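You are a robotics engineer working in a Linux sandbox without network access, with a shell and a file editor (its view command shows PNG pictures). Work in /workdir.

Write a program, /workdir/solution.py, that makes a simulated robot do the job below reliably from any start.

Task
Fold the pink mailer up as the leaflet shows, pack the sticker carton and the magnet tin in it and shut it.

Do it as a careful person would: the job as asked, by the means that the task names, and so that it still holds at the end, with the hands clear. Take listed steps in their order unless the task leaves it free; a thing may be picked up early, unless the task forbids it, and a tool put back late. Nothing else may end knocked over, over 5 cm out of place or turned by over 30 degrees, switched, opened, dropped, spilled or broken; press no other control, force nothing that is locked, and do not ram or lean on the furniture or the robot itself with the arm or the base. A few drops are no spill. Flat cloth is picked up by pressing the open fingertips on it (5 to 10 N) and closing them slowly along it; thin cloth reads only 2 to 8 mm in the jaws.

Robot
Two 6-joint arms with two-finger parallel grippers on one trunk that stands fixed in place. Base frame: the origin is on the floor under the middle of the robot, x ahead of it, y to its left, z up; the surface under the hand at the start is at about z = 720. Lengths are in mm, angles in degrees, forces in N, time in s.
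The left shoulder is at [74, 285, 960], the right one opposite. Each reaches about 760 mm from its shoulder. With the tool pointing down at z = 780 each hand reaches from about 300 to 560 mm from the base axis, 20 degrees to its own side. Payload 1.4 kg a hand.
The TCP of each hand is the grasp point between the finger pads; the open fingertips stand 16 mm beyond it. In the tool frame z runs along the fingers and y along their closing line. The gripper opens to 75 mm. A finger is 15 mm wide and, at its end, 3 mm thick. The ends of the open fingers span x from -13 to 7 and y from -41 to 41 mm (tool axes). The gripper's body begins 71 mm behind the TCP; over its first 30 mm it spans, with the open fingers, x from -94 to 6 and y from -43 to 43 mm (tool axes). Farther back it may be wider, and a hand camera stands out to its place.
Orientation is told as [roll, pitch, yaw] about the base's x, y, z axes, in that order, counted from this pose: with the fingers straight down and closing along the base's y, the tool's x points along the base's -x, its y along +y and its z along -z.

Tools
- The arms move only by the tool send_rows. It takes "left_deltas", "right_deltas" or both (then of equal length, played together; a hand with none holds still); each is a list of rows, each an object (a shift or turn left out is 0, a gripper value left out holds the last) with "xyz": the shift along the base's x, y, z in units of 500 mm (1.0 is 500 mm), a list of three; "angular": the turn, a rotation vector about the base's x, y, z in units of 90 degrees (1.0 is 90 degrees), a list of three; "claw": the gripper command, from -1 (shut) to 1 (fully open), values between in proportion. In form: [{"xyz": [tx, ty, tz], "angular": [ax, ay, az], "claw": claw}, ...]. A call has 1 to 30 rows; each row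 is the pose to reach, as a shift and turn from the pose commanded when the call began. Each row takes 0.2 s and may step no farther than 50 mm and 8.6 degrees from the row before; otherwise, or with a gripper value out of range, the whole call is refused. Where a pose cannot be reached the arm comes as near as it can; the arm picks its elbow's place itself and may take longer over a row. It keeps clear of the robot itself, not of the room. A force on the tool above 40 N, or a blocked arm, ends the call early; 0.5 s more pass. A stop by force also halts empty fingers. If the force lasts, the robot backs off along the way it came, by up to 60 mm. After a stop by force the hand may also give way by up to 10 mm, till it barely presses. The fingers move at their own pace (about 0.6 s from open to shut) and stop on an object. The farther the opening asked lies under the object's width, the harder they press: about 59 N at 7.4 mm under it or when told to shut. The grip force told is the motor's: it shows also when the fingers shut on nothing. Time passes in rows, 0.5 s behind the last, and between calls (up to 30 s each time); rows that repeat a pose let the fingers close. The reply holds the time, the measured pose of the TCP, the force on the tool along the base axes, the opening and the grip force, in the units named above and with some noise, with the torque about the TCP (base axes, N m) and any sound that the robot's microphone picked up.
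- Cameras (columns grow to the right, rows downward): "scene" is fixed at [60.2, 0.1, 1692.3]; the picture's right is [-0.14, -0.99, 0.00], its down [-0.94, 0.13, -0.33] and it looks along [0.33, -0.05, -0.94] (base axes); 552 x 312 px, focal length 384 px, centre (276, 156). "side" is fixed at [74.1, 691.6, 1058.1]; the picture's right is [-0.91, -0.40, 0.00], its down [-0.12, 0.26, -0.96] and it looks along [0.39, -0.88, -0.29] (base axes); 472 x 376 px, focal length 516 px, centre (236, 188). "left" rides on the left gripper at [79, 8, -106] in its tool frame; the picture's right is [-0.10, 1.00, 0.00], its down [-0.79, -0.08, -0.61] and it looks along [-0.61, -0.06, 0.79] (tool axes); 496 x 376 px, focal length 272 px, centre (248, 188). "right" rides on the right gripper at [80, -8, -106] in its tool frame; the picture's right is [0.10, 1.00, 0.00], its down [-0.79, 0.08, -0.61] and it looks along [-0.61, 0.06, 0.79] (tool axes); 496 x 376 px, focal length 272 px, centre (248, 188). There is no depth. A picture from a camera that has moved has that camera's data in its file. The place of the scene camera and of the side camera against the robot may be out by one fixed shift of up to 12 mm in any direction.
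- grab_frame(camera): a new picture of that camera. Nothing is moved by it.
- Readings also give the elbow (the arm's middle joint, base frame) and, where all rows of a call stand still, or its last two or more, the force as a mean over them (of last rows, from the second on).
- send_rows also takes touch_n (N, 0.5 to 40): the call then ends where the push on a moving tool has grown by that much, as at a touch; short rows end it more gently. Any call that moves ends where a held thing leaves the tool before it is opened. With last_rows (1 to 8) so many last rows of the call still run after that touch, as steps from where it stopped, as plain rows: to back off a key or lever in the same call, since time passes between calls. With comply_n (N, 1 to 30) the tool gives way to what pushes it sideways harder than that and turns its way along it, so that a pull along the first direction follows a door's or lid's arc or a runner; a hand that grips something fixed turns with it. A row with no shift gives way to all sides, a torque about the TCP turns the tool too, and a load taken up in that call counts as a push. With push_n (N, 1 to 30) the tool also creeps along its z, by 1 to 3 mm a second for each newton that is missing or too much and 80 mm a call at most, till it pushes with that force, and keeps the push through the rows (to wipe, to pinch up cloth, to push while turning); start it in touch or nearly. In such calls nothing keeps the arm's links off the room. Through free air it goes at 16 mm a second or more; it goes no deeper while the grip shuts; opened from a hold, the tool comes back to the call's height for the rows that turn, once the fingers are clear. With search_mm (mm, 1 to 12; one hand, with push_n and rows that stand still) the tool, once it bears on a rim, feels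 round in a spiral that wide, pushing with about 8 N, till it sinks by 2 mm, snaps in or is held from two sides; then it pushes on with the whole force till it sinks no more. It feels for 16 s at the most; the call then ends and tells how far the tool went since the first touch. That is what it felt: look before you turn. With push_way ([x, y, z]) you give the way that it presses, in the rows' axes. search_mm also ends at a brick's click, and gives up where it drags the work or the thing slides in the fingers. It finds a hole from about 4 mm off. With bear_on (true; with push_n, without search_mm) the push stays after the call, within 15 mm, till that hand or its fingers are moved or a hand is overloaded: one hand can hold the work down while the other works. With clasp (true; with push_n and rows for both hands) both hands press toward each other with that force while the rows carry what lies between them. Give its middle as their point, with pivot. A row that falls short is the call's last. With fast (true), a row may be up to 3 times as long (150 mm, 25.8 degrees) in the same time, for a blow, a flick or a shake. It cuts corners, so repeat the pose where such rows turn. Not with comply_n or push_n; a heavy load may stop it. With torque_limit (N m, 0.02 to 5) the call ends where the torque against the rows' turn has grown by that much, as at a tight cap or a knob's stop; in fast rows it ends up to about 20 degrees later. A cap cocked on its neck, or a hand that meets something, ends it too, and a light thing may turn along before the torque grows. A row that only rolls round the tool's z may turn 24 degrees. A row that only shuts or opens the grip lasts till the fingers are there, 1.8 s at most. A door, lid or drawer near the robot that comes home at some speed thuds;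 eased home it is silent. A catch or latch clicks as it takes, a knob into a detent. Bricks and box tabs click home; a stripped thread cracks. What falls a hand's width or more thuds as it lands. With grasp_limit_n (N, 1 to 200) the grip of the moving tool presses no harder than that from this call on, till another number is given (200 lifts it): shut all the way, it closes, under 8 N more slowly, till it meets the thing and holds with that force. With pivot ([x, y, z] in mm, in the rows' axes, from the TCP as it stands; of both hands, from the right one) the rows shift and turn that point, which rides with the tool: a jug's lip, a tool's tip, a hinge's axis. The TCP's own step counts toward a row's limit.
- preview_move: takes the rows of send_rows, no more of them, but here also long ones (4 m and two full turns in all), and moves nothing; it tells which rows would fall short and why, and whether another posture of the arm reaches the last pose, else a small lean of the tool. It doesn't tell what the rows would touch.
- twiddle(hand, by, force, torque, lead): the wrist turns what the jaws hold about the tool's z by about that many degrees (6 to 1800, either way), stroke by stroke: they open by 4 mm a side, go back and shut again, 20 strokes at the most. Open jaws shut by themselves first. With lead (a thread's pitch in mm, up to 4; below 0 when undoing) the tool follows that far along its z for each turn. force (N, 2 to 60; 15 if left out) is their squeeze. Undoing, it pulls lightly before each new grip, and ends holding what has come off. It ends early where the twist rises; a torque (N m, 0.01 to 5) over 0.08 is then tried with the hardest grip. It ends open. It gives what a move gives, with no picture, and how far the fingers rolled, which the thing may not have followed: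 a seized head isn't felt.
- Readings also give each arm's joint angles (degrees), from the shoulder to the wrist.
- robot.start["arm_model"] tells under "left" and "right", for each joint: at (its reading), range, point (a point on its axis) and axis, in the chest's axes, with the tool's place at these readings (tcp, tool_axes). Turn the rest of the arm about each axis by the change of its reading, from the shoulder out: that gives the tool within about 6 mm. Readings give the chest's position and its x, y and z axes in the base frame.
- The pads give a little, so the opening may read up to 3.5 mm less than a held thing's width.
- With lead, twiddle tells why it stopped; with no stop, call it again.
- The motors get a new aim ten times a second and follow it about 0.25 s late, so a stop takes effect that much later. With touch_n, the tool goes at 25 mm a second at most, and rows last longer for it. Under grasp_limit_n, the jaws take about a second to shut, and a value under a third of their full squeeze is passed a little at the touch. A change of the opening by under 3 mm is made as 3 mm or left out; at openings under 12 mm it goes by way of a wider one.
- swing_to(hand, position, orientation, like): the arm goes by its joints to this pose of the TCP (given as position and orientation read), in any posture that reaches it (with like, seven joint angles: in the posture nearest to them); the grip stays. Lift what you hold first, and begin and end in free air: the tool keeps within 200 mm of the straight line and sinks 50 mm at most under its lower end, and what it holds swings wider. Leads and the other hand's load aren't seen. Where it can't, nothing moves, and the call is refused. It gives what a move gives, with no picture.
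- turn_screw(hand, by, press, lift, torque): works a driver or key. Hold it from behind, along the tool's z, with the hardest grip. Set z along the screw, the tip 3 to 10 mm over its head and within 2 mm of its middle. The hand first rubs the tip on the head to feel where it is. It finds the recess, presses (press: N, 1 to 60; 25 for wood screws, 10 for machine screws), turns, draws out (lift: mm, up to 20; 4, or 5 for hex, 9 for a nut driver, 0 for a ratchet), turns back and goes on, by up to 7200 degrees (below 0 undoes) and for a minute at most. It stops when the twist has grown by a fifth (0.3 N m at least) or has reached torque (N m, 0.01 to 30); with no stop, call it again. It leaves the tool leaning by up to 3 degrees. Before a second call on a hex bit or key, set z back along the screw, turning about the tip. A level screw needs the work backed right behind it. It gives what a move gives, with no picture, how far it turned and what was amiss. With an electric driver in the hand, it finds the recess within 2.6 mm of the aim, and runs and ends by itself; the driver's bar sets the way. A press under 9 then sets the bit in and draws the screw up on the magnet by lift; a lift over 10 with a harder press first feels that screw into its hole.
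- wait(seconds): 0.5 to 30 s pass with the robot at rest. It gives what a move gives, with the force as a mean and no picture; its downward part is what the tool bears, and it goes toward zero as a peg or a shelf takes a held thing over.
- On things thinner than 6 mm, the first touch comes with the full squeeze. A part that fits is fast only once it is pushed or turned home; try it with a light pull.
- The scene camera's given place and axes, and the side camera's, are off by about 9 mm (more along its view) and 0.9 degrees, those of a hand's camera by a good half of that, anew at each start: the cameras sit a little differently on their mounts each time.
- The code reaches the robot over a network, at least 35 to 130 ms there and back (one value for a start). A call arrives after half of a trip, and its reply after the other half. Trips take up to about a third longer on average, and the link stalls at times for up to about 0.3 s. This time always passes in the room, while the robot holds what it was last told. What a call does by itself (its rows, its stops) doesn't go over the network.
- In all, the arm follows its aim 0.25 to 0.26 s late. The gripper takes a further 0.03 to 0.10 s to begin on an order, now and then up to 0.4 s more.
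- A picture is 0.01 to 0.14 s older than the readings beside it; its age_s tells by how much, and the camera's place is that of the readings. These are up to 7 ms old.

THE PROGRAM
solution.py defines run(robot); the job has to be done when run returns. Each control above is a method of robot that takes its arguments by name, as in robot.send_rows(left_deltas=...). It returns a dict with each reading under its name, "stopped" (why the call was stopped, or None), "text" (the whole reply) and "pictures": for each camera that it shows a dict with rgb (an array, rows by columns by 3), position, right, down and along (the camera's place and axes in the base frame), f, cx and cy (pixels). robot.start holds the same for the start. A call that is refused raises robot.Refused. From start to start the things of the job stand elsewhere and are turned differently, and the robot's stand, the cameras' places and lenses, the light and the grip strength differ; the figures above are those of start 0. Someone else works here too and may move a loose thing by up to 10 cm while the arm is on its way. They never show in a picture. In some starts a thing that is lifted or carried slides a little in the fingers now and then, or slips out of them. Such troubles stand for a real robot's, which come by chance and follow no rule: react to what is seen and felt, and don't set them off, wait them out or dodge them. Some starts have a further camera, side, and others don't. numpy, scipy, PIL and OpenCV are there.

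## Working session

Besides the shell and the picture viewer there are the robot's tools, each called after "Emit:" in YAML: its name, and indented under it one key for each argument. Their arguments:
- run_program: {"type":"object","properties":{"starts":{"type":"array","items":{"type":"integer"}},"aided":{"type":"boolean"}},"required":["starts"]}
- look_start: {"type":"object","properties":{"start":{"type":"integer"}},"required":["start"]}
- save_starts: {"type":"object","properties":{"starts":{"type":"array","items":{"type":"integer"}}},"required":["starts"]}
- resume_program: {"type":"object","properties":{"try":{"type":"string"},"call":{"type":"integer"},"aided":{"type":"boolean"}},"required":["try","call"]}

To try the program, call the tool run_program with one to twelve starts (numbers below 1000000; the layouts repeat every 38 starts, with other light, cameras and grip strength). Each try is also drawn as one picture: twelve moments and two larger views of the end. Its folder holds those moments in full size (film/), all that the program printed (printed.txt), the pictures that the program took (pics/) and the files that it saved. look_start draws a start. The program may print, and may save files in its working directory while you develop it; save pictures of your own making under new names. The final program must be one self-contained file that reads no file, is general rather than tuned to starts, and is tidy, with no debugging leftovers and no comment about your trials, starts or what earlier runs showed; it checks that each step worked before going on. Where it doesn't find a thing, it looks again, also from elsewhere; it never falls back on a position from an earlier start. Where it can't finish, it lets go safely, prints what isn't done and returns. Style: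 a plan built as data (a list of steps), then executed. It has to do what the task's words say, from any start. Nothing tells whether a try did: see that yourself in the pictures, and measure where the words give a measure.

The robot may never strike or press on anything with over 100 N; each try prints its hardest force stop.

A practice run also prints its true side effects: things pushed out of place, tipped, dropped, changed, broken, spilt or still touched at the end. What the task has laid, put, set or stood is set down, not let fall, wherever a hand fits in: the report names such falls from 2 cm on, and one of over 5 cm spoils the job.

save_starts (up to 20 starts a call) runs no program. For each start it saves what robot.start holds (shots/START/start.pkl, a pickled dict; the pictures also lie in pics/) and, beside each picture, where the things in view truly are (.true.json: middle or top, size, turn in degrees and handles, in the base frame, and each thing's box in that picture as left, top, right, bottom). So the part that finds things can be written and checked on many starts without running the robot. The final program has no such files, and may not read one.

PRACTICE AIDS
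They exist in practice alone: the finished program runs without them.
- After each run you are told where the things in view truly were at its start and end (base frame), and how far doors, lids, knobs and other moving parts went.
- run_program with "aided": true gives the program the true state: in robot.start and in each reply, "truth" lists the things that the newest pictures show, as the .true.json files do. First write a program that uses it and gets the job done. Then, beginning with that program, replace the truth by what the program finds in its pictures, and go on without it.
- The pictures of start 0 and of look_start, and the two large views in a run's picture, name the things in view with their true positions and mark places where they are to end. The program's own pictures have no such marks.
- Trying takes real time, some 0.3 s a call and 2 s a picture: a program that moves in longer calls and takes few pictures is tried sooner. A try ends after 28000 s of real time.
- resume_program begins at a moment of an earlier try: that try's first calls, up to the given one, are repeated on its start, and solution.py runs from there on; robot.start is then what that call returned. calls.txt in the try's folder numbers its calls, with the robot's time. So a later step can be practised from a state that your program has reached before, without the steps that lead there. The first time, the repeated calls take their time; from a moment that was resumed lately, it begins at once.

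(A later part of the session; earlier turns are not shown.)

Emit:
run_program:
  starts: [19,1,10,5]
  aided: true

```text
start 19: the program ran to its end; ended at 552 s after 383 calls; force stops 0; side effects: none; picture: runs/066_start19/film.png
truly, at the start (base frame, mm): pink mailer middle [436.0, -38.0, 721.0], turned -84.0 degrees; sticker carton middle [576.0, 327.0, 728.0], turned -65.0 degrees; pink mailer inside top [440.0, -37.0, 723.0], turned -84.0 degrees; magnet tin middle [585.0, -243.0, 728.0], turned -157.0 degrees; pink mailer left front ear middle [339.0, 67.0, 721.0], turned to -0.0 degrees (shut 90.0, open 0.0); pink mailer left inner wall middle [415.0, 149.0, 721.0], turned to 0.0 degrees (shut 90.0, open 0.0); pink mailer left wall top middle [418.0, 117.0, 721.0], turned to 0.0 degrees (shut 90.0, open 0.0); pink mailer left outer wall middle [422.0, 85.0, 721.0], turned to -0.0 degrees (shut 90.0, open 0.0); pink mailer front wall middle [351.0, -47.0, 721.0], turned to -0.0 degrees (shut 90.0, open 0.0); pink mailer left back ear middle [507.0, 86.0, 721.0], turned to 0.0 degrees (shut 90.0, open 0.0); pink mailer back wall middle [521.0, -28.0, 721.0], turned to -0.0 degrees (shut 90.0, open 0.0); pink mailer left lid wing middle [594.0, 85.0, 721.0], turned to 0.0 degrees (shut 90.0, open 0.0); pink mailer right front ear middle [365.0, -161.0, 721.0], turned to 0.0 degrees (shut 90.0, open 0.0); pink mailer right outer wall middle [450.0, -160.0, 721.0], turned to -0.0 degrees (shut 90.0, open 0.0); pink mailer right inner wall middle [457.0, -225.0, 721.0], turned to 0.0 degrees (shut 90.0, open 0.0); pink mailer lid middle [605.0, -19.0, 721.0], turned to 0.0 degrees (shut 90.0, open 0.0)
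truly, at the end (base frame, mm): pink mailer middle [407.0, 2.0, 721.0], turned -90.0 degrees; sticker carton middle [443.0, 383.0, 728.0], turned -1.0 degrees; pink mailer inside top [411.0, 2.0, 723.0], turned -90.0 degrees; magnet tin middle [437.0, -384.0, 728.0], turned -157.0 degrees; pink mailer left inner wall middle [407.0, 190.0, 722.0], turned to 0.2 degrees (shut 90.0, open 0.0); pink mailer right inner wall middle [407.0, -186.0, 723.0], turned to -0.0 degrees (shut 90.0, open 0.0); pink mailer left wall top middle [407.0, 158.0, 722.0], turned to 0.2 degrees (shut 90.0, open 0.0); pink mailer right wall top middle [407.0, -154.0, 722.0], turned to 0.0 degrees (shut 90.0, open 0.0); pink mailer left front ear middle [371.0, 92.0, 753.0], turned to 88.8 degrees (shut 90.0, open 0.0); pink mailer left outer wall middle [407.0, 125.0, 722.0], turned to 0.2 degrees (shut 90.0, open 0.0); pink mailer right front ear middle [371.0, -89.0, 753.0], turned to 87.2 degrees (shut 90.0, open 0.0); pink mailer right outer wall middle [407.0, -121.0, 722.0], turned to 0.7 degrees (shut 90.0, open 0.0); pink mailer left back ear middle [461.0, 98.0, 758.0], turned to 75.1 degrees (shut 90.0, open 0.0); pink mailer right back ear middle [460.0, -95.0, 758.0], turned to 74.5 degrees (shut 90.0, open 0.0); pink mailer left lid wing middle [546.0, 105.0, 797.0], turned to 0.0 degrees (shut 90.0, open 0.0); pink mailer right lid wing middle [546.0, -102.0, 797.0], turned to 0.0 degrees (shut 90.0, open 0.0)
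truly, parts that move: pink mailer left front ear turns from 90 (shut) to 0 (open) degrees: -0 at the start, -77.3 to 171.9 on the way, 88.8 at the end; pink mailer left inner wall turns from 90 (shut) to 0 (open) degrees: 0 at the start, 0 to 0.2 on the way, 0.2 at the end; pink mailer left wall top turns from 90 (shut) to 0 (open) degrees: 0 at the start, 0 to 0.2 on the way, 0.2 at the end; pink mailer left outer wall turns from 90 (shut) to 0 (open) degrees: -0 at the start, -0.3 to 0.2 on the way, 0.2 at the end; pink mailer front wall turns from 90 (shut) to 0 (open) degrees: -0 at the start, -0 to 160.9 on the way, 81.3 at the end; pink mailer left back ear turns from 90 (shut) to 0 (open) degrees: 0 at the start, -12.9 to 145.7 on the way, 75.1 at the end; pink mailer back wall turns from 90 (shut) to 0 (open) degrees: -0 at the start, -1.5 to 141.1 on the way, 53.7 at the end; pink mailer left lid wing turns from 90 (shut) to 0 (open) degrees: 0 at the start, -0.1 to 0 on the way, 0 at the end
7@324 fold and lock the right side: FAILED x4 Trying to fold and lock the right side: the left hand cannot reach; Trying to fold and lock the right side: the left hand cannot reach; Trying to fold and lock the right side: the left hand cannot reach; Trying to fold and lock the right side: the left hand cannot reach
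end 7 (407,1,-90) err(0,-1,0) front=81 back=54 lid=-23 tuck=12 lfe=88 lbe=75 rt=-9[0] ri=9[-0] rfe=86 rbe=73 real 591s

start 1: the program ran to its end; ended at 1016 s after 716 calls; force stops 0; side effects: none; picture: runs/066_start1/film.png
truly, at the start (base frame, mm): pink mailer middle [293.0, -98.0, 721.0], turned -81.0 degrees; sticker carton middle [384.0, 206.0, 728.0], turned -19.0 degrees; pink mailer inside top [297.0, -97.0, 723.0], turned -81.0 degrees; magnet tin middle [385.0, -393.0, 728.0], turned 109.0 degrees; pink mailer left wall top middle [268.0, 56.0, 721.0], turned to 0.0 degrees (shut 90.0, open 0.0); pink mailer left outer wall middle [273.0, 23.0, 721.0], turned to -0.0 degrees (shut 90.0, open 0.0); pink mailer left inner wall middle [263.0, 88.0, 721.0], turned to 0.0 degrees (shut 90.0, open 0.0); pink mailer left back ear middle [358.0, 29.0, 721.0], turned to 0.0 degrees (shut 90.0, open 0.0); pink mailer left front ear middle [191.0, 2.0, 721.0], turned to -0.0 degrees (shut 90.0, open 0.0); pink mailer left lid wing middle [446.0, 32.0, 721.0], turned to 0.0 degrees (shut 90.0, open 0.0); pink mailer back wall middle [378.0, -84.0, 721.0], turned to -0.0 degrees (shut 90.0, open 0.0); pink mailer front wall middle [209.0, -112.0, 721.0], turned to 0.0 degrees (shut 90.0, open 0.0); pink mailer right wall top middle [318.0, -252.0, 721.0], turned to 0.0 degrees (shut 90.0, open 0.0); pink mailer right inner wall middle [323.0, -284.0, 721.0], turned to 0.0 degrees (shut 90.0, open 0.0); pink mailer right outer wall middle [313.0, -219.0, 721.0], turned to -0.0 degrees (shut 90.0, open 0.0); pink mailer right front ear middle [228.0, -225.0, 721.0], turned to -0.0 degrees (shut 90.0, open 0.0)
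truly, at the end (base frame, mm): pink mailer middle [416.0, 14.0, 721.0], turned -100.0 degrees; sticker carton middle [429.0, 36.0, 731.0], turned -10.0 degrees; pink mailer inside top [420.0, 14.0, 723.0], turned -100.0 degrees; magnet tin middle [411.0, -34.0, 731.0], turned -174.0 degrees; pink mailer left wall top middle [432.0, 103.0, 780.0], turned to 93.6 degrees (shut 90.0, open 0.0); pink mailer left front ear middle [401.0, 109.0, 749.0], turned to 89.5 degrees (shut 90.0, open 0.0); pink mailer right wall top middle [400.0, -74.0, 780.0], turned to 93.2 degrees (shut 90.0, open 0.0); pink mailer left outer wall middle [432.0, 107.0, 751.0], turned to 89.6 degrees (shut 90.0, open 0.0); pink mailer right lid wing middle [470.0, -77.0, 839.0], turned to 92.8 degrees (shut 90.0, open 0.0); pink mailer left inner wall middle [431.0, 99.0, 751.0], turned to 85.7 degrees (shut 90.0, open 0.0); pink mailer right outer wall middle [399.0, -78.0, 751.0], turned to 89.5 degrees (shut 90.0, open 0.0); pink mailer right front ear middle [369.0, -69.0, 749.0], turned to 89.5 degrees (shut 90.0, open 0.0); pink mailer left lid wing middle [498.0, 83.0, 839.0], turned to 90.1 degrees (shut 90.0, open 0.0); pink mailer right inner wall middle [401.0, -71.0, 751.0], turned to 86.1 degrees (shut 90.0, open 0.0); pink mailer right back ear middle [431.0, -80.0, 750.0], turned to 89.5 degrees (shut 90.0, open 0.0); pink mailer left back ear middle [462.0, 98.0, 750.0], turned to 89.5 degrees (shut 90.0, open 0.0)
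truly, parts that move: pink mailer left wall top turns from 90 (shut) to 0 (open) degrees: 0 at the start, -0.1 to 99.2 on the way, 93.6 at the end; pink mailer left outer wall turns from 90 (shut) to 0 (open) degrees: -0 at the start, -0 to 90.4 on the way, 89.6 at the end; pink mailer left inner wall turns from 90 (shut) to 0 (open) degrees: 0 at the start, 0 to 107.6 on the way, 85.7 at the end; pink mailer left back ear turns from 90 (shut) to 0 (open) degrees: 0 at the start, -77.3 to 160.2 on the way, 89.5 at the end; pink mailer left front ear turns from 90 (shut) to 0 (open) degrees: -0 at the start, -78.9 to 164.6 on the way, 89.5 at the end; pink mailer left lid wing turns from 90 (shut) to 0 (open) degrees: 0 at the start, -0.5 to 172 on the way, 90.1 at the end; pink mailer back wall turns from 90 (shut) to 0 (open) degrees: -0 at the start, -0 to 160.8 on the way, 90.4 at the end; pink mailer front wall turns from 90 (shut) to 0 (open) degrees: 0 at the start, 0 to 161.6 on the way, 90.9 at the end
5@234 fold the right ears in: ok x2 Trying to fold the right ears in: the right hand was stopped
7@319 fold and lock the right side: ok x1 cheat rt=105[80] ri=75[99]
8@385 fold and lock the left side: ok x1 cheat lt=96[81]
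13@622 pack the tin: FAILED x4 Trying to pack the tin: the tin is no longer there; Trying to pack the tin: the tin is no longer there; Trying to pack the tin: the tin is no longer there
end 13 (417,11,-100) err(1,-3,-0) front=90 back=90 lid=-32 tuck=57 lo=90 lt=90 li=90[86] lfe=90 lbe=90 lw=89 ro=90 rt=90 ri=90 rfe=90 rbe=90 rw=93 real 1467s

start 10: the program ran to its end; ended at 1124 s after 808 calls; force stops 1, the hardest at 40 N; side effects: none; picture: runs/066_start10/film.png
truly, at the start (base frame, mm): pink mailer middle [448.0, -149.0, 721.0], turned -99.0 degrees; sticker carton middle [526.0, 188.0, 728.0], turned -135.0 degrees; pink mailer inside top [452.0, -150.0, 723.0], turned -99.0 degrees; magnet tin middle [517.0, -401.0, 728.0], turned 94.0 degrees; pink mailer right inner wall middle [419.0, -335.0, 721.0], turned to 0.0 degrees (shut 90.0, open 0.0); pink mailer right front ear middle [346.0, -249.0, 721.0], turned to -0.0 degrees (shut 90.0, open 0.0); pink mailer right wall top middle [424.0, -303.0, 721.0], turned to 0.0 degrees (shut 90.0, open 0.0); pink mailer right outer wall middle [429.0, -271.0, 721.0], turned to -0.0 degrees (shut 90.0, open 0.0)
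truly, at the end (base frame, mm): pink mailer middle [410.0, 2.0, 721.0], turned -89.0 degrees; sticker carton middle [422.0, 23.0, 731.0], turned -177.0 degrees; pink mailer inside top [414.0, 2.0, 723.0], turned -89.0 degrees; magnet tin middle [416.0, -119.0, 728.0], turned 143.0 degrees; pink mailer right wall top middle [411.0, -88.0, 780.0], turned to 92.3 degrees (shut 90.0, open 0.0); pink mailer left wall top middle [409.0, 93.0, 781.0], turned to 89.7 degrees (shut 90.0, open 0.0); pink mailer right front ear middle [380.0, -88.0, 749.0], turned to 89.5 degrees (shut 90.0, open 0.0); pink mailer left front ear middle [378.0, 92.0, 749.0], turned to 89.5 degrees (shut 90.0, open 0.0); pink mailer right outer wall middle [411.0, -91.0, 751.0], turned to 89.5 degrees (shut 90.0, open 0.0); pink mailer left outer wall middle [409.0, 96.0, 751.0], turned to 89.5 degrees (shut 90.0, open 0.0); pink mailer left lid wing middle [483.0, 85.0, 838.0], turned to 90.3 degrees (shut 90.0, open 0.0); pink mailer right lid wing middle [485.0, -79.0, 838.0], turned to 90.2 degrees (shut 90.0, open 0.0); pink mailer right inner wall middle [411.0, -84.0, 751.0], turned to 87.0 degrees (shut 90.0, open 0.0); pink mailer left inner wall middle [409.0, 89.0, 752.0], turned to 89.6 degrees (shut 90.0, open 0.0); pink mailer left back ear middle [440.0, 93.0, 750.0], turned to 89.5 degrees (shut 90.0, open 0.0); pink mailer right back ear middle [443.0, -87.0, 750.0], turned to 89.5 degrees (shut 90.0, open 0.0)
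truly, parts that move: pink mailer right inner wall turns from 90 (shut) to 0 (open) degrees: 0 at the start, 0 to 111.9 on the way, 87 at the end; pink mailer right front ear turns from 90 (shut) to 0 (open) degrees: -0 at the start, -75.7 to 169.2 on the way, 89.5 at the end; pink mailer right wall top turns from 90 (shut) to 0 (open) degrees: 0 at the start, 0 to 94 on the way, 92.3 at the end; pink mailer right outer wall turns from 90 (shut) to 0 (open) degrees: -0 at the start, -0 to 90.4 on the way, 89.5 at the end; pink mailer left inner wall turns from 90 (shut) to 0 (open) degrees: 0 at the start, 0 to 106.7 on the way, 89.6 at the end; pink mailer right back ear turns from 90 (shut) to 0 (open) degrees: 0 at the start, -78.4 to 166.9 on the way, 89.5 at the end; pink mailer front wall turns from 90 (shut) to 0 (open) degrees: 0 at the start, 0 to 160.4 on the way, 91.1 at the end; pink mailer back wall turns from 90 (shut) to 0 (open) degrees: -0 at the start, -0.6 to 161.2 on the way, 90.2 at the end
4@178 raise the back wall: ok x1 cheat rbe=-3[-41] back=75[87] lid=-15[-37] tuck=5[12]
7@300 fold and lock the right side: ok x2 cheat ri=75[103] rt=105[76]
8@437 fold and lock the left side: ok x1 cheat lt=105[81]
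10@552 fold the tuck flap: ok x2 Trying to fold the tuck flap: the right hand cannot reach
13@696 pack the tin: FAILED x4 Trying to pack the tin: the tin is no longer there; Trying to pack the tin: the tin is no longer there; Trying to pack the tin: the tin is no longer there
end 13 (411,-1,-89) err(1,-3,-0) front=90 back=90 lid=-37 tuck=61 lo=90 lt=90 li=90 lfe=90 lbe=90 lw=90 ro=90 rt=90 ri=90 rfe=90 rbe=90 rw=90 real 1700s

start 5: the program ran to its end; ended at 815 s after 588 calls; force stops 0; side effects: none; picture: runs/066_start5/film.png
truly, at the start (base frame, mm): pink mailer middle [362.0, -28.0, 721.0], turned -56.0 degrees; sticker carton middle [366.0, 275.0, 728.0], turned 169.0 degrees; pink mailer inside top [365.0, -26.0, 723.0], turned -56.0 degrees; magnet tin middle [394.0, -364.0, 728.0], turned -164.0 degrees; pink mailer left outer wall middle [294.0, 74.0, 721.0], turned to -0.0 degrees (shut 90.0, open 0.0); pink mailer left wall top middle [276.0, 101.0, 721.0], turned to 0.0 degrees (shut 90.0, open 0.0); pink mailer left front ear middle [228.0, 20.0, 721.0], turned to -0.0 degrees (shut 90.0, open 0.0); pink mailer left inner wall middle [258.0, 128.0, 721.0], turned to 0.0 degrees (shut 90.0, open 0.0); pink mailer left back ear middle [369.0, 114.0, 721.0], turned to 0.0 degrees (shut 90.0, open 0.0); pink mailer right front ear middle [355.0, -171.0, 721.0], turned to -0.0 degrees (shut 90.0, open 0.0); pink mailer front wall middle [291.0, -76.0, 721.0], turned to 0.0 degrees (shut 90.0, open 0.0); pink mailer right outer wall middle [430.0, -131.0, 721.0], turned to -0.0 degrees (shut 90.0, open 0.0); pink mailer back wall middle [434.0, 19.0, 721.0], turned to -0.0 degrees (shut 90.0, open 0.0); pink mailer right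 wall top middle [448.0, -158.0, 721.0], turned to 0.0 degrees (shut 90.0, open 0.0); pink mailer right inner wall middle [466.0, -185.0, 721.0], turned to 0.0 degrees (shut 90.0, open 0.0); pink mailer left lid wing middle [447.0, 153.0, 721.0], turned to 0.0 degrees (shut 90.0, open 0.0)
truly, at the end (base frame, mm): pink mailer middle [414.0, -3.0, 721.0], turned -89.0 degrees; sticker carton middle [437.0, 381.0, 728.0], turned -180.0 degrees; pink mailer inside top [418.0, -3.0, 723.0], turned -89.0 degrees; magnet tin middle [394.0, -364.0, 728.0], turned -164.0 degrees; pink mailer left wall top middle [411.0, 127.0, 771.0], turned to 34.4 degrees (shut 90.0, open 0.0); pink mailer left inner wall middle [412.0, 99.0, 781.0], turned to 82.2 degrees (shut 90.0, open 0.0); pink mailer left outer wall middle [412.0, 109.0, 745.0], turned to 51.9 degrees (shut 90.0, open 0.0); pink mailer right wall top middle [415.0, -93.0, 780.0], turned to 91.9 degrees (shut 90.0, open 0.0); pink mailer left front ear middle [380.0, 88.0, 750.0], turned to 87.8 degrees (shut 90.0, open 0.0); pink mailer right front ear middle [384.0, -93.0, 750.0], turned to 89.5 degrees (shut 90.0, open 0.0); pink mailer left lid wing middle [504.0, 103.0, 823.0], turned to -0.8 degrees (shut 90.0, open 0.0); pink mailer right outer wall middle [415.0, -96.0, 751.0], turned to 89.5 degrees (shut 90.0, open 0.0); pink mailer right lid wing middle [508.0, -105.0, 824.0], turned to 0.0 degrees (shut 90.0, open 0.0); pink mailer right inner wall middle [415.0, -89.0, 751.0], turned to 87.4 degrees (shut 90.0, open 0.0); pink mailer left back ear middle [444.0, 89.0, 750.0], turned to 86.4 degrees (shut 90.0, open 0.0); pink mailer right back ear middle [447.0, -92.0, 750.0], turned to 89.5 degrees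 (shut 90.0, open 0.0)
truly, parts that move: pink mailer left outer wall turns from 90 (shut) to 0 (open) degrees: -0 at the start, -0 to 90.5 on the way, 51.9 at the end; pink mailer left wall top turns from 90 (shut) to 0 (open) degrees: 0 at the start, -0.7 to 60.6 on the way, 34.4 at the end; pink mailer left front ear turns from 90 (shut) to 0 (open) degrees: -0 at the start, -78.3 to 171.6 on the way, 87.8 at the end; pink mailer left inner wall turns from 90 (shut) to 0 (open) degrees: 0 at the start, 0 to 139.9 on the way, 82.2 at the end; pink mailer left back ear turns from 90 (shut) to 0 (open) degrees: 0 at the start, -78.3 to 159.7 on the way, 86.4 at the end; pink mailer right front ear turns from 90 (shut) to 0 (open) degrees: -0 at the start, -78.3 to 171.5 on the way, 89.5 at the end; pink mailer front wall turns from 90 (shut) to 0 (open) degrees: 0 at the start, 0 to 161.2 on the way, 89.4 at the end; pink mailer right outer wall turns from 90 (shut) to 0 (open) degrees: -0 at the start, -0 to 90.4 on the way, 89.5 at the end
5@208 fold the right ears in: ok x1 cheat rbe=100[84]
7@269 fold and lock the right side: ok x1 cheat tuck=22[13]
8@337 fold and lock the left side: FAILED x4 
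end 8 (414,-0,-89) err(0,3,0) front=89 back=89 lid=-38 tuck=16 lo=52 lt=38 li=79 lfe=90 lbe=87 ro=90 rt=90 ri=90 rfe=90 rbe=90 real 1194s
```

```bash
cd /workdir; awk '/#### raise the back wall/,/#### fold and lock the right side try 2/' runs/066_start19/log.txt | cut -c1-170 | grep -v "reach L\|reach R" | head -120
```

```text
#### raise the back wall try 1
  195 reach l(-43,-57,39.7) w36 F(0,0,-1) | 
  197 grip l(-37,-56,39.5) w2.6 g57 F(0,-0,-1) | front=94
  198 take_front l(-36,-82,41.6) w2.6 g57 F(0,-0,-0) | x=407 y=-37 yaw=-1
  200 withdraw l(-41,-55,40.3) w2.6 g57 F(0,-0,-0) | 
  201 grip l(-41,-54,39.2) w36 F(0,0,0) | front=91
  202 withdraw l(-53,-49,93.1) w36 F(-0,0,2) | 
[207] LOOK share 0.86 n 848 0s (407,-39,-0) err(1,-2,1) front=91 lfe=-40 rfe=-38
  209 reach l(-24,242,11.2) w75 F(0,0,-2) | 
  211 set_down l(-26,246,-4.4) w74 F(-0,-0,-26) | 
  212 rock l(-26,246,-4.3) w70.3 g10 F(-0,-0,-26) | y=-35
  213 rock l(-26,243,0.5) w69.6 g14 F(0,0,-25) | tuck=10
  214 rock l(-27,241,5.4) w68.8 g13 F(0,0,-25) | tuck=21
  215 rock l(-27,238,9.9) w66.6 g12 F(0,0,-26) | tuck=32
  216 rock l(-27,240,12.7) w58.8 g9 F(0,-0,-25) | tuck=39
  217 rock l(-26,249,20.6) w74 F(-0,-2,-8) | tuck=16
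  218 rock l(-26,248,72.0) w75 F(0,-0,-0) | y=-37
[223] LOOK share 0.85 n 855 0s (406,-38,0) err(-0,-1,0) front=90 tuck=15 lfe=-40 rfe=-38
  225 reach r(-27,-18,13.9) w0 F(0,0,-1) | 
  227 set_down r(-27,-17,-2.4) w0 F(-0,5,-26) | front=87
  229 reach l(-25,292,11.1) w0 F(-0,-0,-0) | 
  230 slip_under l(-26,269,-2.2) w0 F(0,-2,-1) | 
  231 sweep l(-25,256,41.6) w0 F(0,-3,-0) | back=4 lid=7 tuck=30
  232 sweep l(-24,237,79.0) w0 F(-0,-3,1) | back=11 lid=13 tuck=32
  233 sweep l(-23,204,111.9) w0 F(-0,-2,1) | back=26 lid=14 tuck=24
  234 sweep l(-24,162,138.3) w0 F(-0,-1,1) | back=44 tuck=20
  235 sweep l(-26,121,153.3) w0 F(0,-1,0) | back=60 lid=12 tuck=18
  236 sweep l(-25,80,164.7) w0 F(-0,-1,0) | back=76
  237 sweep l(-26,39,165.9) w0 F(0,-2,-0) | back=90 lid=10
  238 raise_back l(-24,189,26.5) w0 F(2,-14,-11) | back=-0 lid=34 tuck=42
  239 raise_back l(-25,106,15.1) w0 F(0,-1,-1) | back=40 lid=18 tuck=19 y=-44
  240 sweep l(-27,97,23.0) w0 F(0,0,1) | back=45
  241 sweep l(-28,91,30.8) w0 F(0,-1,1) | back=48
  242 sweep l(-28,82,37.6) w0 F(0,-1,0) | back=54 lid=16
  243 sweep l(-29,76,37.1) w0 F(0,-2,1) | back=58 lid=14
  244 sweep l(-29,70,41.7) w0 F(0,-2,3) | back=66
  245 sweep l(-29,61,44.4) w0 F(1,-4,0) | back=77
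  246 sweep l(-29,49,45.4) w0 F(0,-4,-0) | back=91
  247 sweep l(-28,43,42.5) w0 F(1,-7,-3) | back=100 lid=3 tuck=16
  248 sweep l(-25,38,34.7) w0 F(0,-9,-3) | back=107 lid=-7
  249 sweep l(-26,36,27.0) w0 F(0,-11,-6) | back=114 lid=-16
  250 sweep l(-27,32,24.3) w0 F(0,-13,-10) | back=122 lid=-26
  251 sweep l(-26,27,19.1) w0 F(0,-13,-14) | lbe=-2 back=136 lid=-44 rbe=-2
  252 sweep l(-27,26,15.1) w0 F(0,-14,-21) | lbe=-13 back=141 lid=-51 rbe=-13 tuck=9
  253 lay_over l(-26,80,36.3) w0 F(0,0,1) | lbe=-1 back=79 lid=-23 tuck=14
  254 raise_back l(-25,256,26.4) w0 F(0,0,0) | back=73 rbe=-1
  255 withdraw r(-28,-42,82.5) w0 F(0,-1,2) | 
[260] LOOK share 0.88 n 936 1s (408,-44,-1) err(0,-1,1) front=86 back=72 lid=-21 tuck=12 lfe=-39 rfe=-38
STEP 4 @192 raise the back wall: ok x1 (408,-44,-1) err(0,-1,1) front=86 back=72 lid=-21 tuck=12 lfe=-39 rfe=-38 
== checkpoint 261 step 5 fold the right ears in t=351.3
#### fold the right ears in try 1
  264 reach l(-40,-60,43.3) w36 F(0,-0,-1) | 
  266 grip l(-40,-59,38.0) w2.6 g57 F(0,-0,-1) | 
  267 take_front l(-59,81,38.0) w2.6 g57 F(-1,0,1) | back=70 x=409 y=0 yaw=-90
  268 settle l(-40,-59,38.9) w2.6 g57 F(-0,-0,1) | x=407 y=2
  269 withdraw l(-40,-59,38.5) w2.6 g57 F(0,-0,0) | 
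  270 grip l(-40,-59,38.7) w36 F(-0,-0,0) | 
  271 withdraw l(-53,-62,94.1) w36 F(0,-0,2) | 
[276] LOOK share 0.85 n 827 0s (407,1,-89) err(0,-1,1) front=87 back=70 lid=-23 tuck=13 lfe=-40 rfe=-40
  278 reach l(-43,-14,13.9) w30 F(0,0,-0) | 
  280 set_down l(-44,-18,-2.1) w30 F(-0,-0,-23) | 
  282 reach r(118,90,17.5) w0 F(-1,0,-1) | 
  286 fold_ear r(64,40,6.4) w0 F(-1,1,2) | back=51 rbe=144
  287 fold_ear r(139,52,13.3) w0 F(1,-1,1) | back=53 rbe=74
  289 reach r(117,-117,13.4) w0 F(0,0,1) | 
  292 fold_ear r(57,-46,11.0) w0 F(-1,-1,-0) | front=83 rfe=170
  293 fold_ear r(140,-45,12.3) w0 F(1,-0,1) | rfe=87
  294 withdraw r(187,-57,58.1) w0 F(3,-1,3) | 
  295 withdraw l(-43,-38,61.8) w30 F(-0,-0,1) | 
[300] LOOK share 0.87 n 914 1s (406,2,-90) err(-1,-0,0) front=83 back=54 lid=-24 tuck=13 lfe=-40 rfe=87 rbe=75
STEP 5 @261 fold the right ears in: ok x1 (406,2,-90) err(-1,-0,0) front=83 back=54 lid=-24 tuck=13 lfe=-40 rfe=87 rbe=75 
== checkpoint 301 step 6 fold the left ears in t=424.1
#### fold the left ears in try 1
  303 reach r(43,-15,12.9) w30 F(0,0,0) | 
  306 set_down r(44,-18,-2.1) w30 F(0,-0,-23) | 
  308 reach l(-118,92,15.1) w0 F(0,-0,-0) | 
  310 fold_ear l(-64,42,5.0) w0 F(1,2,1) | lfe=-35 lbe=146
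  311 fold_ear l(-140,54,12.8) w0 F(-0,-0,0) | lfe=-39 front=86 lbe=75
  313 reach l(-118,-119,14.1) w0 F(1,1,-2) | 
  315 fold_ear l(-57,-47,11.7) w0 F(1,-1,-0) | lfe=172 front=81
  316 fold_ear l(-139,-48,12.0) w0 F(-1,-0,1) | lfe=89
  317 withdraw l(-188,-59,57.5) w0 F(-2,-0,2) | 
  318 withdraw r(44,-37,61.6) w30 F(0,-0,1) | 
[323] LOOK share 0.86 n 810 1s (407,2,-90) err(0,-0,0) front=81 back=54 lid=-24 tuck=13 lfe=88 lbe=75 rfe=87 rbe=75
STEP 6 @301 fold the left ears in: ok x1 (407,2,-90) err(0,-0,0) front=81 back=54 lid=-24 tuck=13 lfe=88 lbe=75 rfe=87 rbe=75 
== checkpoint 324 step 7 fold and lock the right side t=472.3
#### fold and lock the right side try 1
PRINT Trying to fold and lock the right side: the left hand cannot reach
  325 let_go l(-119,-48,186.9) w0 F(0,0,-0) | 
  326 let_go l(-118,-48,187.1) w16 F(0,-0,-0) | 
  327 let_go r(110,-37,181.6) w30 F(-0,-0,-0) | 
  328 let_go r(109,-37,181.2) w46 F(-0,-0,0) | 
  329 let_go l(-161,-57,239.5) w16 F(-0,0,1) | 
  330 let_go r(150,-47,234.2) w46 F(1,-0,2) | 
[337] LOOK share 0.84 n 793 1s (407,2,-90) err(0,0,0) front=81 back=54 lid=-23 tuck=12 lfe=88 lbe=75 rt=-5[0] ri=5[-0] rfe=86 rbe=74
== checkpoint 338 step 7 retry t=491.0
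#### fold and lock the right side try 2
```

```bash
cd /workdir; for s in 066_start1 066_start10 066_start5 065_start19; do echo $s; awk '/#### raise the back wall/,/STEP 4/' runs/$s/log.txt | cut -c1-150 | grep "set_down\|sweep\|lay_over\|raise_back\|LOOK" | tail -15; done
```

```text
066_start1
  214 sweep l(-25,49,47.3) w0 F(-0,-5,-1) | back=101
  215 sweep l(-24,45,42.3) w0 F(-0,-9,-4) | back=107 lid=-8 tuck=14
  216 sweep l(-22,33,51.4) w0 F(0,-12,-5) | back=115 lid=-18 tuck=10
  217 sweep l(-23,21,43.3) w0 F(-0,-9,-7) | back=130 lid=-38
  218 sweep l(-23,16,37.0) w0 F(0,-10,-11) | lbe=-4 back=137 rbe=-4 lid=-47
  219 sweep l(-24,13,31.3) w0 F(0,-10,-15) | lbe=-17 back=143 rbe=-17 lid=-54
  220 sweep l(-25,10,26.8) w0 F(0,-11,-18) | lbe=-28 back=147 rbe=-28 lid=-59
  221 sweep l(-25,8,23.3) w0 F(0,-10,-19) | lbe=-44 back=151 rbe=-44 lid=-63
  222 sweep l(-25,5,15.7) w0 F(0,-6,-18) | lbe=-75 back=160 rbe=-75 lid=-72
  223 sweep l(-25,5,14.7) w0 F(0,-4,-17) | lbe=-76 rbe=-76
  224 sweep l(-25,6,14.6) w0 F(0,-5,-18) | 
  225 sweep l(-25,6,14.2) w0 F(0,-5,-19) | 
  226 lay_over l(-25,79,38.7) w0 F(0,0,0) | lbe=-42 back=93 rbe=-42 lid=-39 tuck=13
  227 raise_back l(-26,256,26.4) w0 F(0,-0,-0) | back=88
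[233] LOOK share 0.73 n 839 1s (364,-40,-2) err(1,-4,-0) front=89 back=88 lid=-38 tuck=12 lfe=-44 lbe=-41 rfe=-42 rbe=-41
066_start10
  216 sweep r(28,74,39.2) w0 F(-1,-1,-0) | back=68 lid=3
  217 sweep r(27,70,40.3) w0 F(-1,-3,-0) | back=73 lid=1
  218 sweep r(27,60,48.3) w0 F(-0,-4,1) | back=88
  219 sweep r(24,47,49.6) w0 F(-0,-5,-2) | back=102 lid=-1
  220 sweep r(22,42,43.8) w0 F(-0,-8,-4) | back=109 lid=-10 tuck=11
  221 sweep r(23,34,42.0) w0 F(-0,-11,-5) | back=119 lid=-22 tuck=8
  222 sweep r(24,27,36.4) w0 F(-0,-11,-8) | back=131 lid=-39
  223 sweep r(24,22,31.6) w0 F(-0,-12,-11) | rbe=-9 back=139 lid=-48 lbe=-9
  224 sweep r(23,21,27.4) w0 F(-0,-13,-16) | rbe=-21 back=144 lid=-54 lbe=-21
  225 sweep r(24,18,24.3) w0 F(0,-15,-18) | rbe=-35 back=149 lid=-59 lbe=-35
  226 sweep r(24,15,16.6) w0 F(0,-13,-20) | rbe=-74 back=160 lid=-71 lbe=-74
  227 sweep r(24,16,14.5) w0 F(-0,-11,-24) | rbe=-78 lbe=-78
  228 lay_over r(24,79,37.4) w0 F(0,0,1) | rbe=-41 back=92 lid=-37 lbe=-41 tuck=12
  229 raise_back r(25,255,26.4) w0 F(-0,0,0) | back=87
[235] LOOK share 0.70 n 740 2s (407,30,-176) err(-0,-2,-0) front=88 back=75[87] lid=-15[-37] tuck=5[12] lfe=-38 lbe=-35[-41] rfe=-37 rbe=-3[-41]
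066_start5
  188 sweep l(-27,72,37.8) w0 F(0,-2,0) | back=70
  189 sweep l(-27,67,41.6) w0 F(0,-3,2) | back=78 lid=1
  190 sweep l(-28,56,42.8) w0 F(0,-4,1) | back=92
  191 sweep l(-26,49,43.4) w0 F(0,-6,-1) | back=102 lid=-2 tuck=17
  192 sweep l(-24,43,41.8) w0 F(0,-9,-3) | back=108 lid=-10 tuck=13
  193 sweep l(-23,36,41.0) w0 F(0,-11,-5) | back=116 lid=-21 tuck=10
  194 sweep l(-23,27,35.3) w0 F(-0,-11,-7) | back=130 lid=-40
  195 sweep l(-24,23,30.8) w0 F(0,-11,-11) | lbe=-6 back=138 rbe=-6 lid=-49
  196 sweep l(-23,21,26.7) w0 F(0,-13,-15) | lbe=-18 back=143 rbe=-18 lid=-55
  197 sweep l(-24,19,23.4) w0 F(0,-15,-18) | lbe=-30 back=148 rbe=-30 lid=-60
  198 sweep l(-24,15,15.8) w0 F(-0,-13,-20) | lbe=-71 back=159 rbe=-71 lid=-72
  199 sweep l(-24,16,13.1) w0 F(0,-10,-24) | lbe=-78 back=161 rbe=-78 lid=-74
  200 lay_over l(-25,80,36.1) w0 F(-0,0,1) | lbe=-40 back=92 rbe=-40 lid=-38 tuck=13
  201 raise_back l(-24,255,25.6) w0 F(-0,1,1) | back=87
[207] LOOK share 0.87 n 941 1s (407,-39,-5) err(1,2,0) front=89 back=86 lid=-37 tuck=13 lfe=-41 lbe=-30[-40] rfe=-39 rbe=-40
065_start19
  260 sweep l(-28,76,38.8) w0 F(0,-1,0) | back=68
  261 sweep l(-28,71,40.1) w0 F(0,-3,0) | back=74
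  262 sweep l(-28,62,44.0) w0 F(0,-2,3) | back=85
  263 sweep l(-28,54,43.7) w0 F(0,-4,-0) | back=95
  264 sweep l(-25,44,46.1) w0 F(0,-6,-2) | back=106 lid=-4 tuck=16
  265 sweep l(-23,39,42.3) w0 F(0,-9,-4) | back=112 lid=-12 tuck=11
  266 sweep l(-25,31,38.7) w0 F(0,-10,-6) | back=122 lid=-25 tuck=8
  267 sweep l(-25,23,32.0) w0 F(-0,-10,-8) | back=135 lid=-42
  268 sweep l(-25,20,26.8) w0 F(0,-10,-12) | lbe=-12 back=141 lid=-49 rbe=-12
  269 sweep l(-25,18,23.4) w0 F(0,-11,-16) | lbe=-24 back=145 lid=-54 rbe=-24
  270 sweep l(-25,16,20.2) w0 F(0,-12,-19) | lbe=-36 back=149 lid=-58 rbe=-36
  271 sweep l(-25,13,12.3) w0 F(-0,-10,-21) | lbe=-74 back=160 lid=-71 rbe=-74 tuck=12
  272 lay_over l(-26,79,36.7) w0 F(-0,1,1) | lbe=-37 back=90 lid=-35 rbe=-37
  273 raise_back l(-25,256,27.5) w0 F(0,-0,-0) | back=85
[279] LOOK share 0.81 n 866 1s (407,-39,-1) err(-0,-1,0) front=87 back=83 lid=-32 tuck=11 lfe=-41 lbe=0[-37] rfe=-41 rbe=0[-37]
```

```bash
cd /workdir; for s in 066_start1 066_start10 066_start5 065_start19; do echo $s; awk '/#### raise the back wall/,/STEP 4/' runs/$s/log.txt | cut -c1-150 | grep -B2 -A1 "raise_back" | head -5; done; awk '/#### fold and lock the left side try 1/,/#### fold and lock the left side try 3/' runs/066_start5/log.txt | cut -c1-190
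```

```text
066_start1
  204 sweep l(-25,77,168.0) w0 F(0,-2,-0) | back=77 lid=11
  205 sweep l(-26,34,168.4) w0 F(0,-2,-1) | back=92
  206 raise_back l(-23,166,21.4) w0 F(-0,-2,-2) | back=39 lid=1 tuck=18
  207 raise_back l(-27,107,15.1) w0 F(0,-2,-2) | back=53
  208 sweep l(-27,100,22.4) w0 F(0,-2,-1) | back=57
066_start10
  209 sweep r(25,74,168.3) w0 F(-0,-1,-1) | back=78 lid=11
  210 sweep r(26,36,168.2) w0 F(-0,-2,-1) | back=92
  211 raise_back r(24,166,21.0) w0 F(0,-1,-0) | back=39 lid=1
  212 raise_back r(25,105,16.0) w0 F(0,-0,-1) | back=53 tuck=17
  213 sweep r(28,97,23.7) w0 F(-0,0,1) | back=57
066_start5
  180 sweep l(-25,80,166.0) w0 F(0,-1,-1) | back=76 lid=11
  181 sweep l(-27,37,167.9) w0 F(0,-2,-1) | back=91 lid=10
  182 raise_back l(-24,168,19.7) w0 F(0,-2,-1) | back=39 lid=1
  183 raise_back l(-23,107,16.0) w0 F(0,-2,-2) | back=53
  184 sweep l(-26,98,22.1) w0 F(0,-0,0) | back=57
065_start19
  253 sweep l(-27,79,164.9) w0 F(0,-1,0) | back=76 lid=10
  254 sweep l(-27,37,165.6) w0 F(0,-1,-0) | back=91
  255 raise_back l(-24,166,21.3) w0 F(-0,-1,-1) | back=39 lid=1
  256 raise_back l(-26,106,14.0) w0 F(0,-0,-0) | back=53
  257 sweep l(-28,98,20.1) w0 F(0,0,1) | back=57
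#### fold and lock the left side try 1
  339 reach r(30,-14,13.5) w0 F(-0,0,-0) | 
  341 set_down r(31,-17,-2.3) w0 F(-1,-0,-25) | 
[344] LOOK share 0.86 n 355 0s (414,1,-89) err(-1,3,-0) front=88 back=88 lid=-40 tuck=18[13] lfe=87 lbe=83 ro=90 rt=90 ri=90 rfe=90 rbe=90
  346 reach l(-227,1,12.9) w0 F(0,-0,-2) | 
  348 set_down l(-228,-2,-2.8) w0 F(-0,0,-4) | 
  349 peel l(-216,-3,-1.7) w0 F(7,0,1) | 
  350 peel l(-213,-3,14.9) w0 F(8,0,1) | lt=8 li=8
  351 peel l(-207,-3,30.6) w0 F(8,0,-0) | lt=15 li=17
  352 peel l(-169,-5,43.2) w0 F(2,0,-1) | lt=-1 li=6
  353 peel l(-218,-2,51.0) w0 F(-0,0,1) | 
[356] LOOK share 0.86 n 376 0s (414,0,-89) err(-1,2,-0) front=88 back=88 lid=-40 tuck=18[13] lt=-8[-1] li=14[6] lfe=87 lbe=83 ro=90 rt=90 ri=90 rfe=90 rbe=90
  358 reach l(-228,1,11.7) w0 F(-0,-0,-1) | 
  360 set_down l(-228,-1,-2.5) w0 F(-0,-0,-4) | 
  361 peel l(-216,-1,-1.2) w0 F(7,0,1) | 
  362 peel l(-212,-0,17.4) w0 F(8,-0,0) | lt=7 li=17
  363 peel l(-203,-1,32.0) w0 F(7,-0,-1) | lt=14 li=27
  364 peel l(-187,-1,45.6) w0 F(5,-0,-3) | lt=12 li=51
  365 peel l(-221,-2,50.7) w0 F(0,0,1) | lt=2 li=22
[368] LOOK share 0.85 n 377 0s (414,1,-89) err(-1,3,-0) front=88 back=88 lid=-40 tuck=18[13] lt=-6[2] li=23 lfe=87 lbe=83 ro=90 rt=90 ri=90 rfe=90 rbe=90
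  370 reach l(-234,0,10.9) w0 F(1,0,-0) | 
  372 slip_under l(-204,-1,-0.5) w0 F(0,0,0) | 
  373 start_side l(-171,-1,52.6) w0 F(1,-0,1) | lo=21 lt=8 li=35
  374 follow l(-138,-1,82.8) w0 F(2,0,0) | lo=46 lt=10 li=39
  375 follow l(-117,3,81.4) w30 F(3,0,-1) | lo=65 lbe=87
  376 follow l(-99,3,73.2) w55 F(2,-0,-2) | lo=74 lt=12 li=46
  377 follow l(-85,2,61.7) w69 F(1,-0,-3) | lo=84 li=48 lbe=89
  378 follow l(-77,1,51.3) w69 F(-0,-0,-3) | lo=87 lt=15 li=59
  379 follow l(-77,-1,39.6) w62 F(-1,-1,-1) | lo=90 lfe=90 li=84
  380 follow l(-77,-2,35.1) w54 F(-1,-1,-1) | li=102
  381 follow l(-75,-4,35.2) w49 F(-0,-0,-2) | lo=88 li=110
  382 follow l(-77,-3,25.9) w42 F(-0,0,-2) | lt=11 li=128
  383 follow l(-79,-2,20.8) w33 F(0,0,-3) | lo=90 li=136
  384 roll_inner_wall l(-79,-3,12.6) w31 F(-0,0,-2) | li=140
  385 roll_inner_wall l(-81,-1,13.3) w32 F(-1,-0,1) | 
  386 ease r(28,-9,2.4) w0 F(-0,-0,-9) | 
  387 grip l(-90,-3,11.2) w8.4 g37 F(0,-0,2) | lt=57 li=123
  388 seat_tabs l(-88,-2,12.0) w15 F(-0,-0,2) | lt=50
  389 grip l(-91,-2,12.4) w8.4 g50 F(-0,-0,2) | lt=57
  390 seat_tabs l(-92,-3,11.0) w8.8 g14 F(0,0,-10) | lt=59 li=120
  391 seat_tabs l(-90,-5,10.6) w8.8 g14 F(0,0,-16) | 
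  392 seat_tabs l(-92,-4,7.3) w9.1 g17 F(-0,-0,-20) | 
  393 seat_tabs l(-89,-3,11.3) w13.6 g3 F(-1,0,2) | lt=50 li=124
  394 grip l(-90,-3,11.4) w8.8 g26 F(-0,0,2) | lt=57 li=122
  395 seat_tabs l(-90,-5,10.1) w8.8 g26 F(-0,0,-10) | 
  396 seat_tabs l(-91,-4,9.8) w8.8 g26 F(-0,0,-16) | lt=59 li=120
  397 seat_tabs l(-91,-5,9.5) w8.8 g26 F(-0,0,-22) | 
  398 seat_tabs l(-89,-5,9.8) w13 F(-1,-0,3) | lt=54
  399 grip l(-91,-4,9.8) w9.4 g7 F(-0,0,2) | lt=57
  400 seat_tabs l(-92,-6,8.5) w9.1 g10 F(-0,0,-9) | lt=60
  401 seat_tabs l(-92,-6,7.1) w9.1 g11 F(-0,-0,-14) | 
  402 seat_tabs l(-92,-7,1.1) w9.1 g11 F(-1,-1,-17) | 
  403 withdraw l(-90,-6,2.9) w9.1 g10 F(-0,0,-1) | 
  404 grip l(-90,-6,3.1) w20 F(0,0,-1) | lt=55
  405 withdraw l(-92,-20,62.9) w20 F(-0,-0,2) | lo=81 lt=34 li=83 x=414
  406 go l(-381,-119,209.1) w20 F(0,-0,0) | lo=52 lfe=88 lbe=86
  407 withdraw r(44,-32,76.2) w0 F(0,-0,0) | 
[412] LOOK share 0.82 n 727 1s (416,0,-89) err(1,2,-0) front=88 back=89 lid=-39 tuck=17[13] lo=52 lt=45[34] li=72[82] lfe=91 lbe=85 ro=90 rt=90 ri=90 rfe=90 rbe=90
[417] LOOK share 0.84 n 737 1s (416,0,-89) err(1,2,-0) front=88 back=89 lid=-38 tuck=18[13] lo=52 lt=37 li=78 lfe=93[88] lbe=88 ro=90 rt=90 ri=90 rfe=90 rbe=90
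== checkpoint 418 step 8 retry t=594.0
#### fold and lock the left side try 2
  420 reach r(28,-15,14.6) w0 F(-0,1,-1) | 
  423 set_down r(31,-18,-2.4) w0 F(-1,-0,-25) | 
[425] LOOK share 0.86 n 325 0s (414,0,-90) err(-1,2,-1) front=88 back=88 lid=-39 tuck=17 lo=52 lt=36 li=81 lfe=90 lbe=88 ro=90 rt=90 ri=90 rfe=90 rbe=90
  427 reach l(-99,-1,59.2) w75 F(-0,0,-0) | 
  430 follow l(-91,0,58.5) w75 F(1,0,0) | lo=59
  431 follow l(-84,0,61.5) w75 F(1,0,0) | lo=71 lbe=88
  432 follow l(-78,0,62.2) w75 F(2,0,0) | lo=82
  433 follow l(-73,2,62.3) w75 F(2,0,-0) | lo=90 lfe=90 lbe=90
  434 follow l(-74,0,43.8) w62 F(1,-0,0) | lo=82
  435 follow l(-74,0,36.4) w54 F(0,-0,2) | lo=81
  436 follow l(-75,-0,36.0) w50 F(1,-0,0) | lt=36 li=90
  437 follow l(-74,-0,30.5) w42 F(1,0,-1) | lo=89 lt=38 li=97
  438 follow l(-78,1,22.4) w34 F(2,0,-2) | lt=42 li=107
  439 roll_inner_wall l(-80,-2,10.3) w33 F(-0,-0,-1) | lt=43 li=112
  440 roll_inner_wall l(-81,-1,10.6) w33 F(-1,-0,2) | 
  441 ease r(28,-10,2.6) w0 F(-0,0,-10) | 
  442 grip l(-90,-1,10.2) w8.4 g41 F(0,-1,2) | lo=90 lt=57 li=122
  443 seat_tabs l(-89,-0,11.4) w14 F(-0,-1,2) | lt=53
  444 grip l(-90,-1,11.4) w8.4 g31 F(-0,-1,2) | lt=58
  445 seat_tabs l(-92,-1,10.2) w8.4 g31 F(0,-0,-9) | 
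  446 seat_tabs l(-92,-1,10.1) w8.4 g31 F(0,-0,-15) | li=121 front=89
  447 seat_tabs l(-91,-3,9.3) w8.4 g31 F(-0,-0,-21) | 
  448 seat_tabs l(-89,-1,13.4) w13 F(-0,-0,1) | lt=54
  449 grip l(-90,-1,13.0) w8.8 g18 F(-0,-0,1) | lt=58
  450 seat_tabs l(-90,-2,12.3) w8.8 g18 F(0,0,-11) | 
  451 seat_tabs l(-90,-3,11.5) w8.8 g18 F(0,0,-16) | lt=60
  452 seat_tabs l(-92,-3,10.8) w8.8 g18 F(0,0,-22) | 
  453 seat_tabs l(-89,-3,13.0) w13 F(-0,0,1) | lt=53
  454 grip l(-90,-3,13.0) w9.1 g9 F(-0,0,1) | lt=58
  455 seat_tabs l(-91,-4,10.7) w9.1 g7 F(-0,0,-10) | lt=60
  456 seat_tabs l(-91,-5,3.2) w9.1 g8 F(-0,-1,-12) | 
  457 withdraw l(-91,-4,4.6) w9.1 g7 F(-0,0,-1) | 
  458 grip l(-88,-3,4.3) w20 F(-0,-0,-0) | lt=52
  459 withdraw l(-93,-20,65.2) w20 F(-0,-0,2) | lo=79 lt=34 li=83
  460 go l(-382,-119,207.8) w20 F(0,-0,1) | lo=52 lfe=88 lbe=86
  461 withdraw r(44,-34,75.9) w0 F(0,-0,1) | 
[466] LOOK share 0.80 n 707 1s (415,-0,-89) err(1,2,-0) front=88 back=89 lid=-39 tuck=18[13] lo=52 lt=45[34] li=75[82] lfe=91 lbe=87 ro=90 rt=90 ri=90 rfe=90 rbe=90
[471] LOOK share 0.83 n 729 1s (416,0,-89) err(2,2,0) front=88 back=89 lid=-38 tuck=16 lo=52 lt=39[34] li=77[82] lfe=91 lbe=87 ro=90 rt=90 ri=90 rfe=90 rbe=90
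== checkpoint 472 step 8 retry t=664.0
#### fold and lock the left side try 3
```

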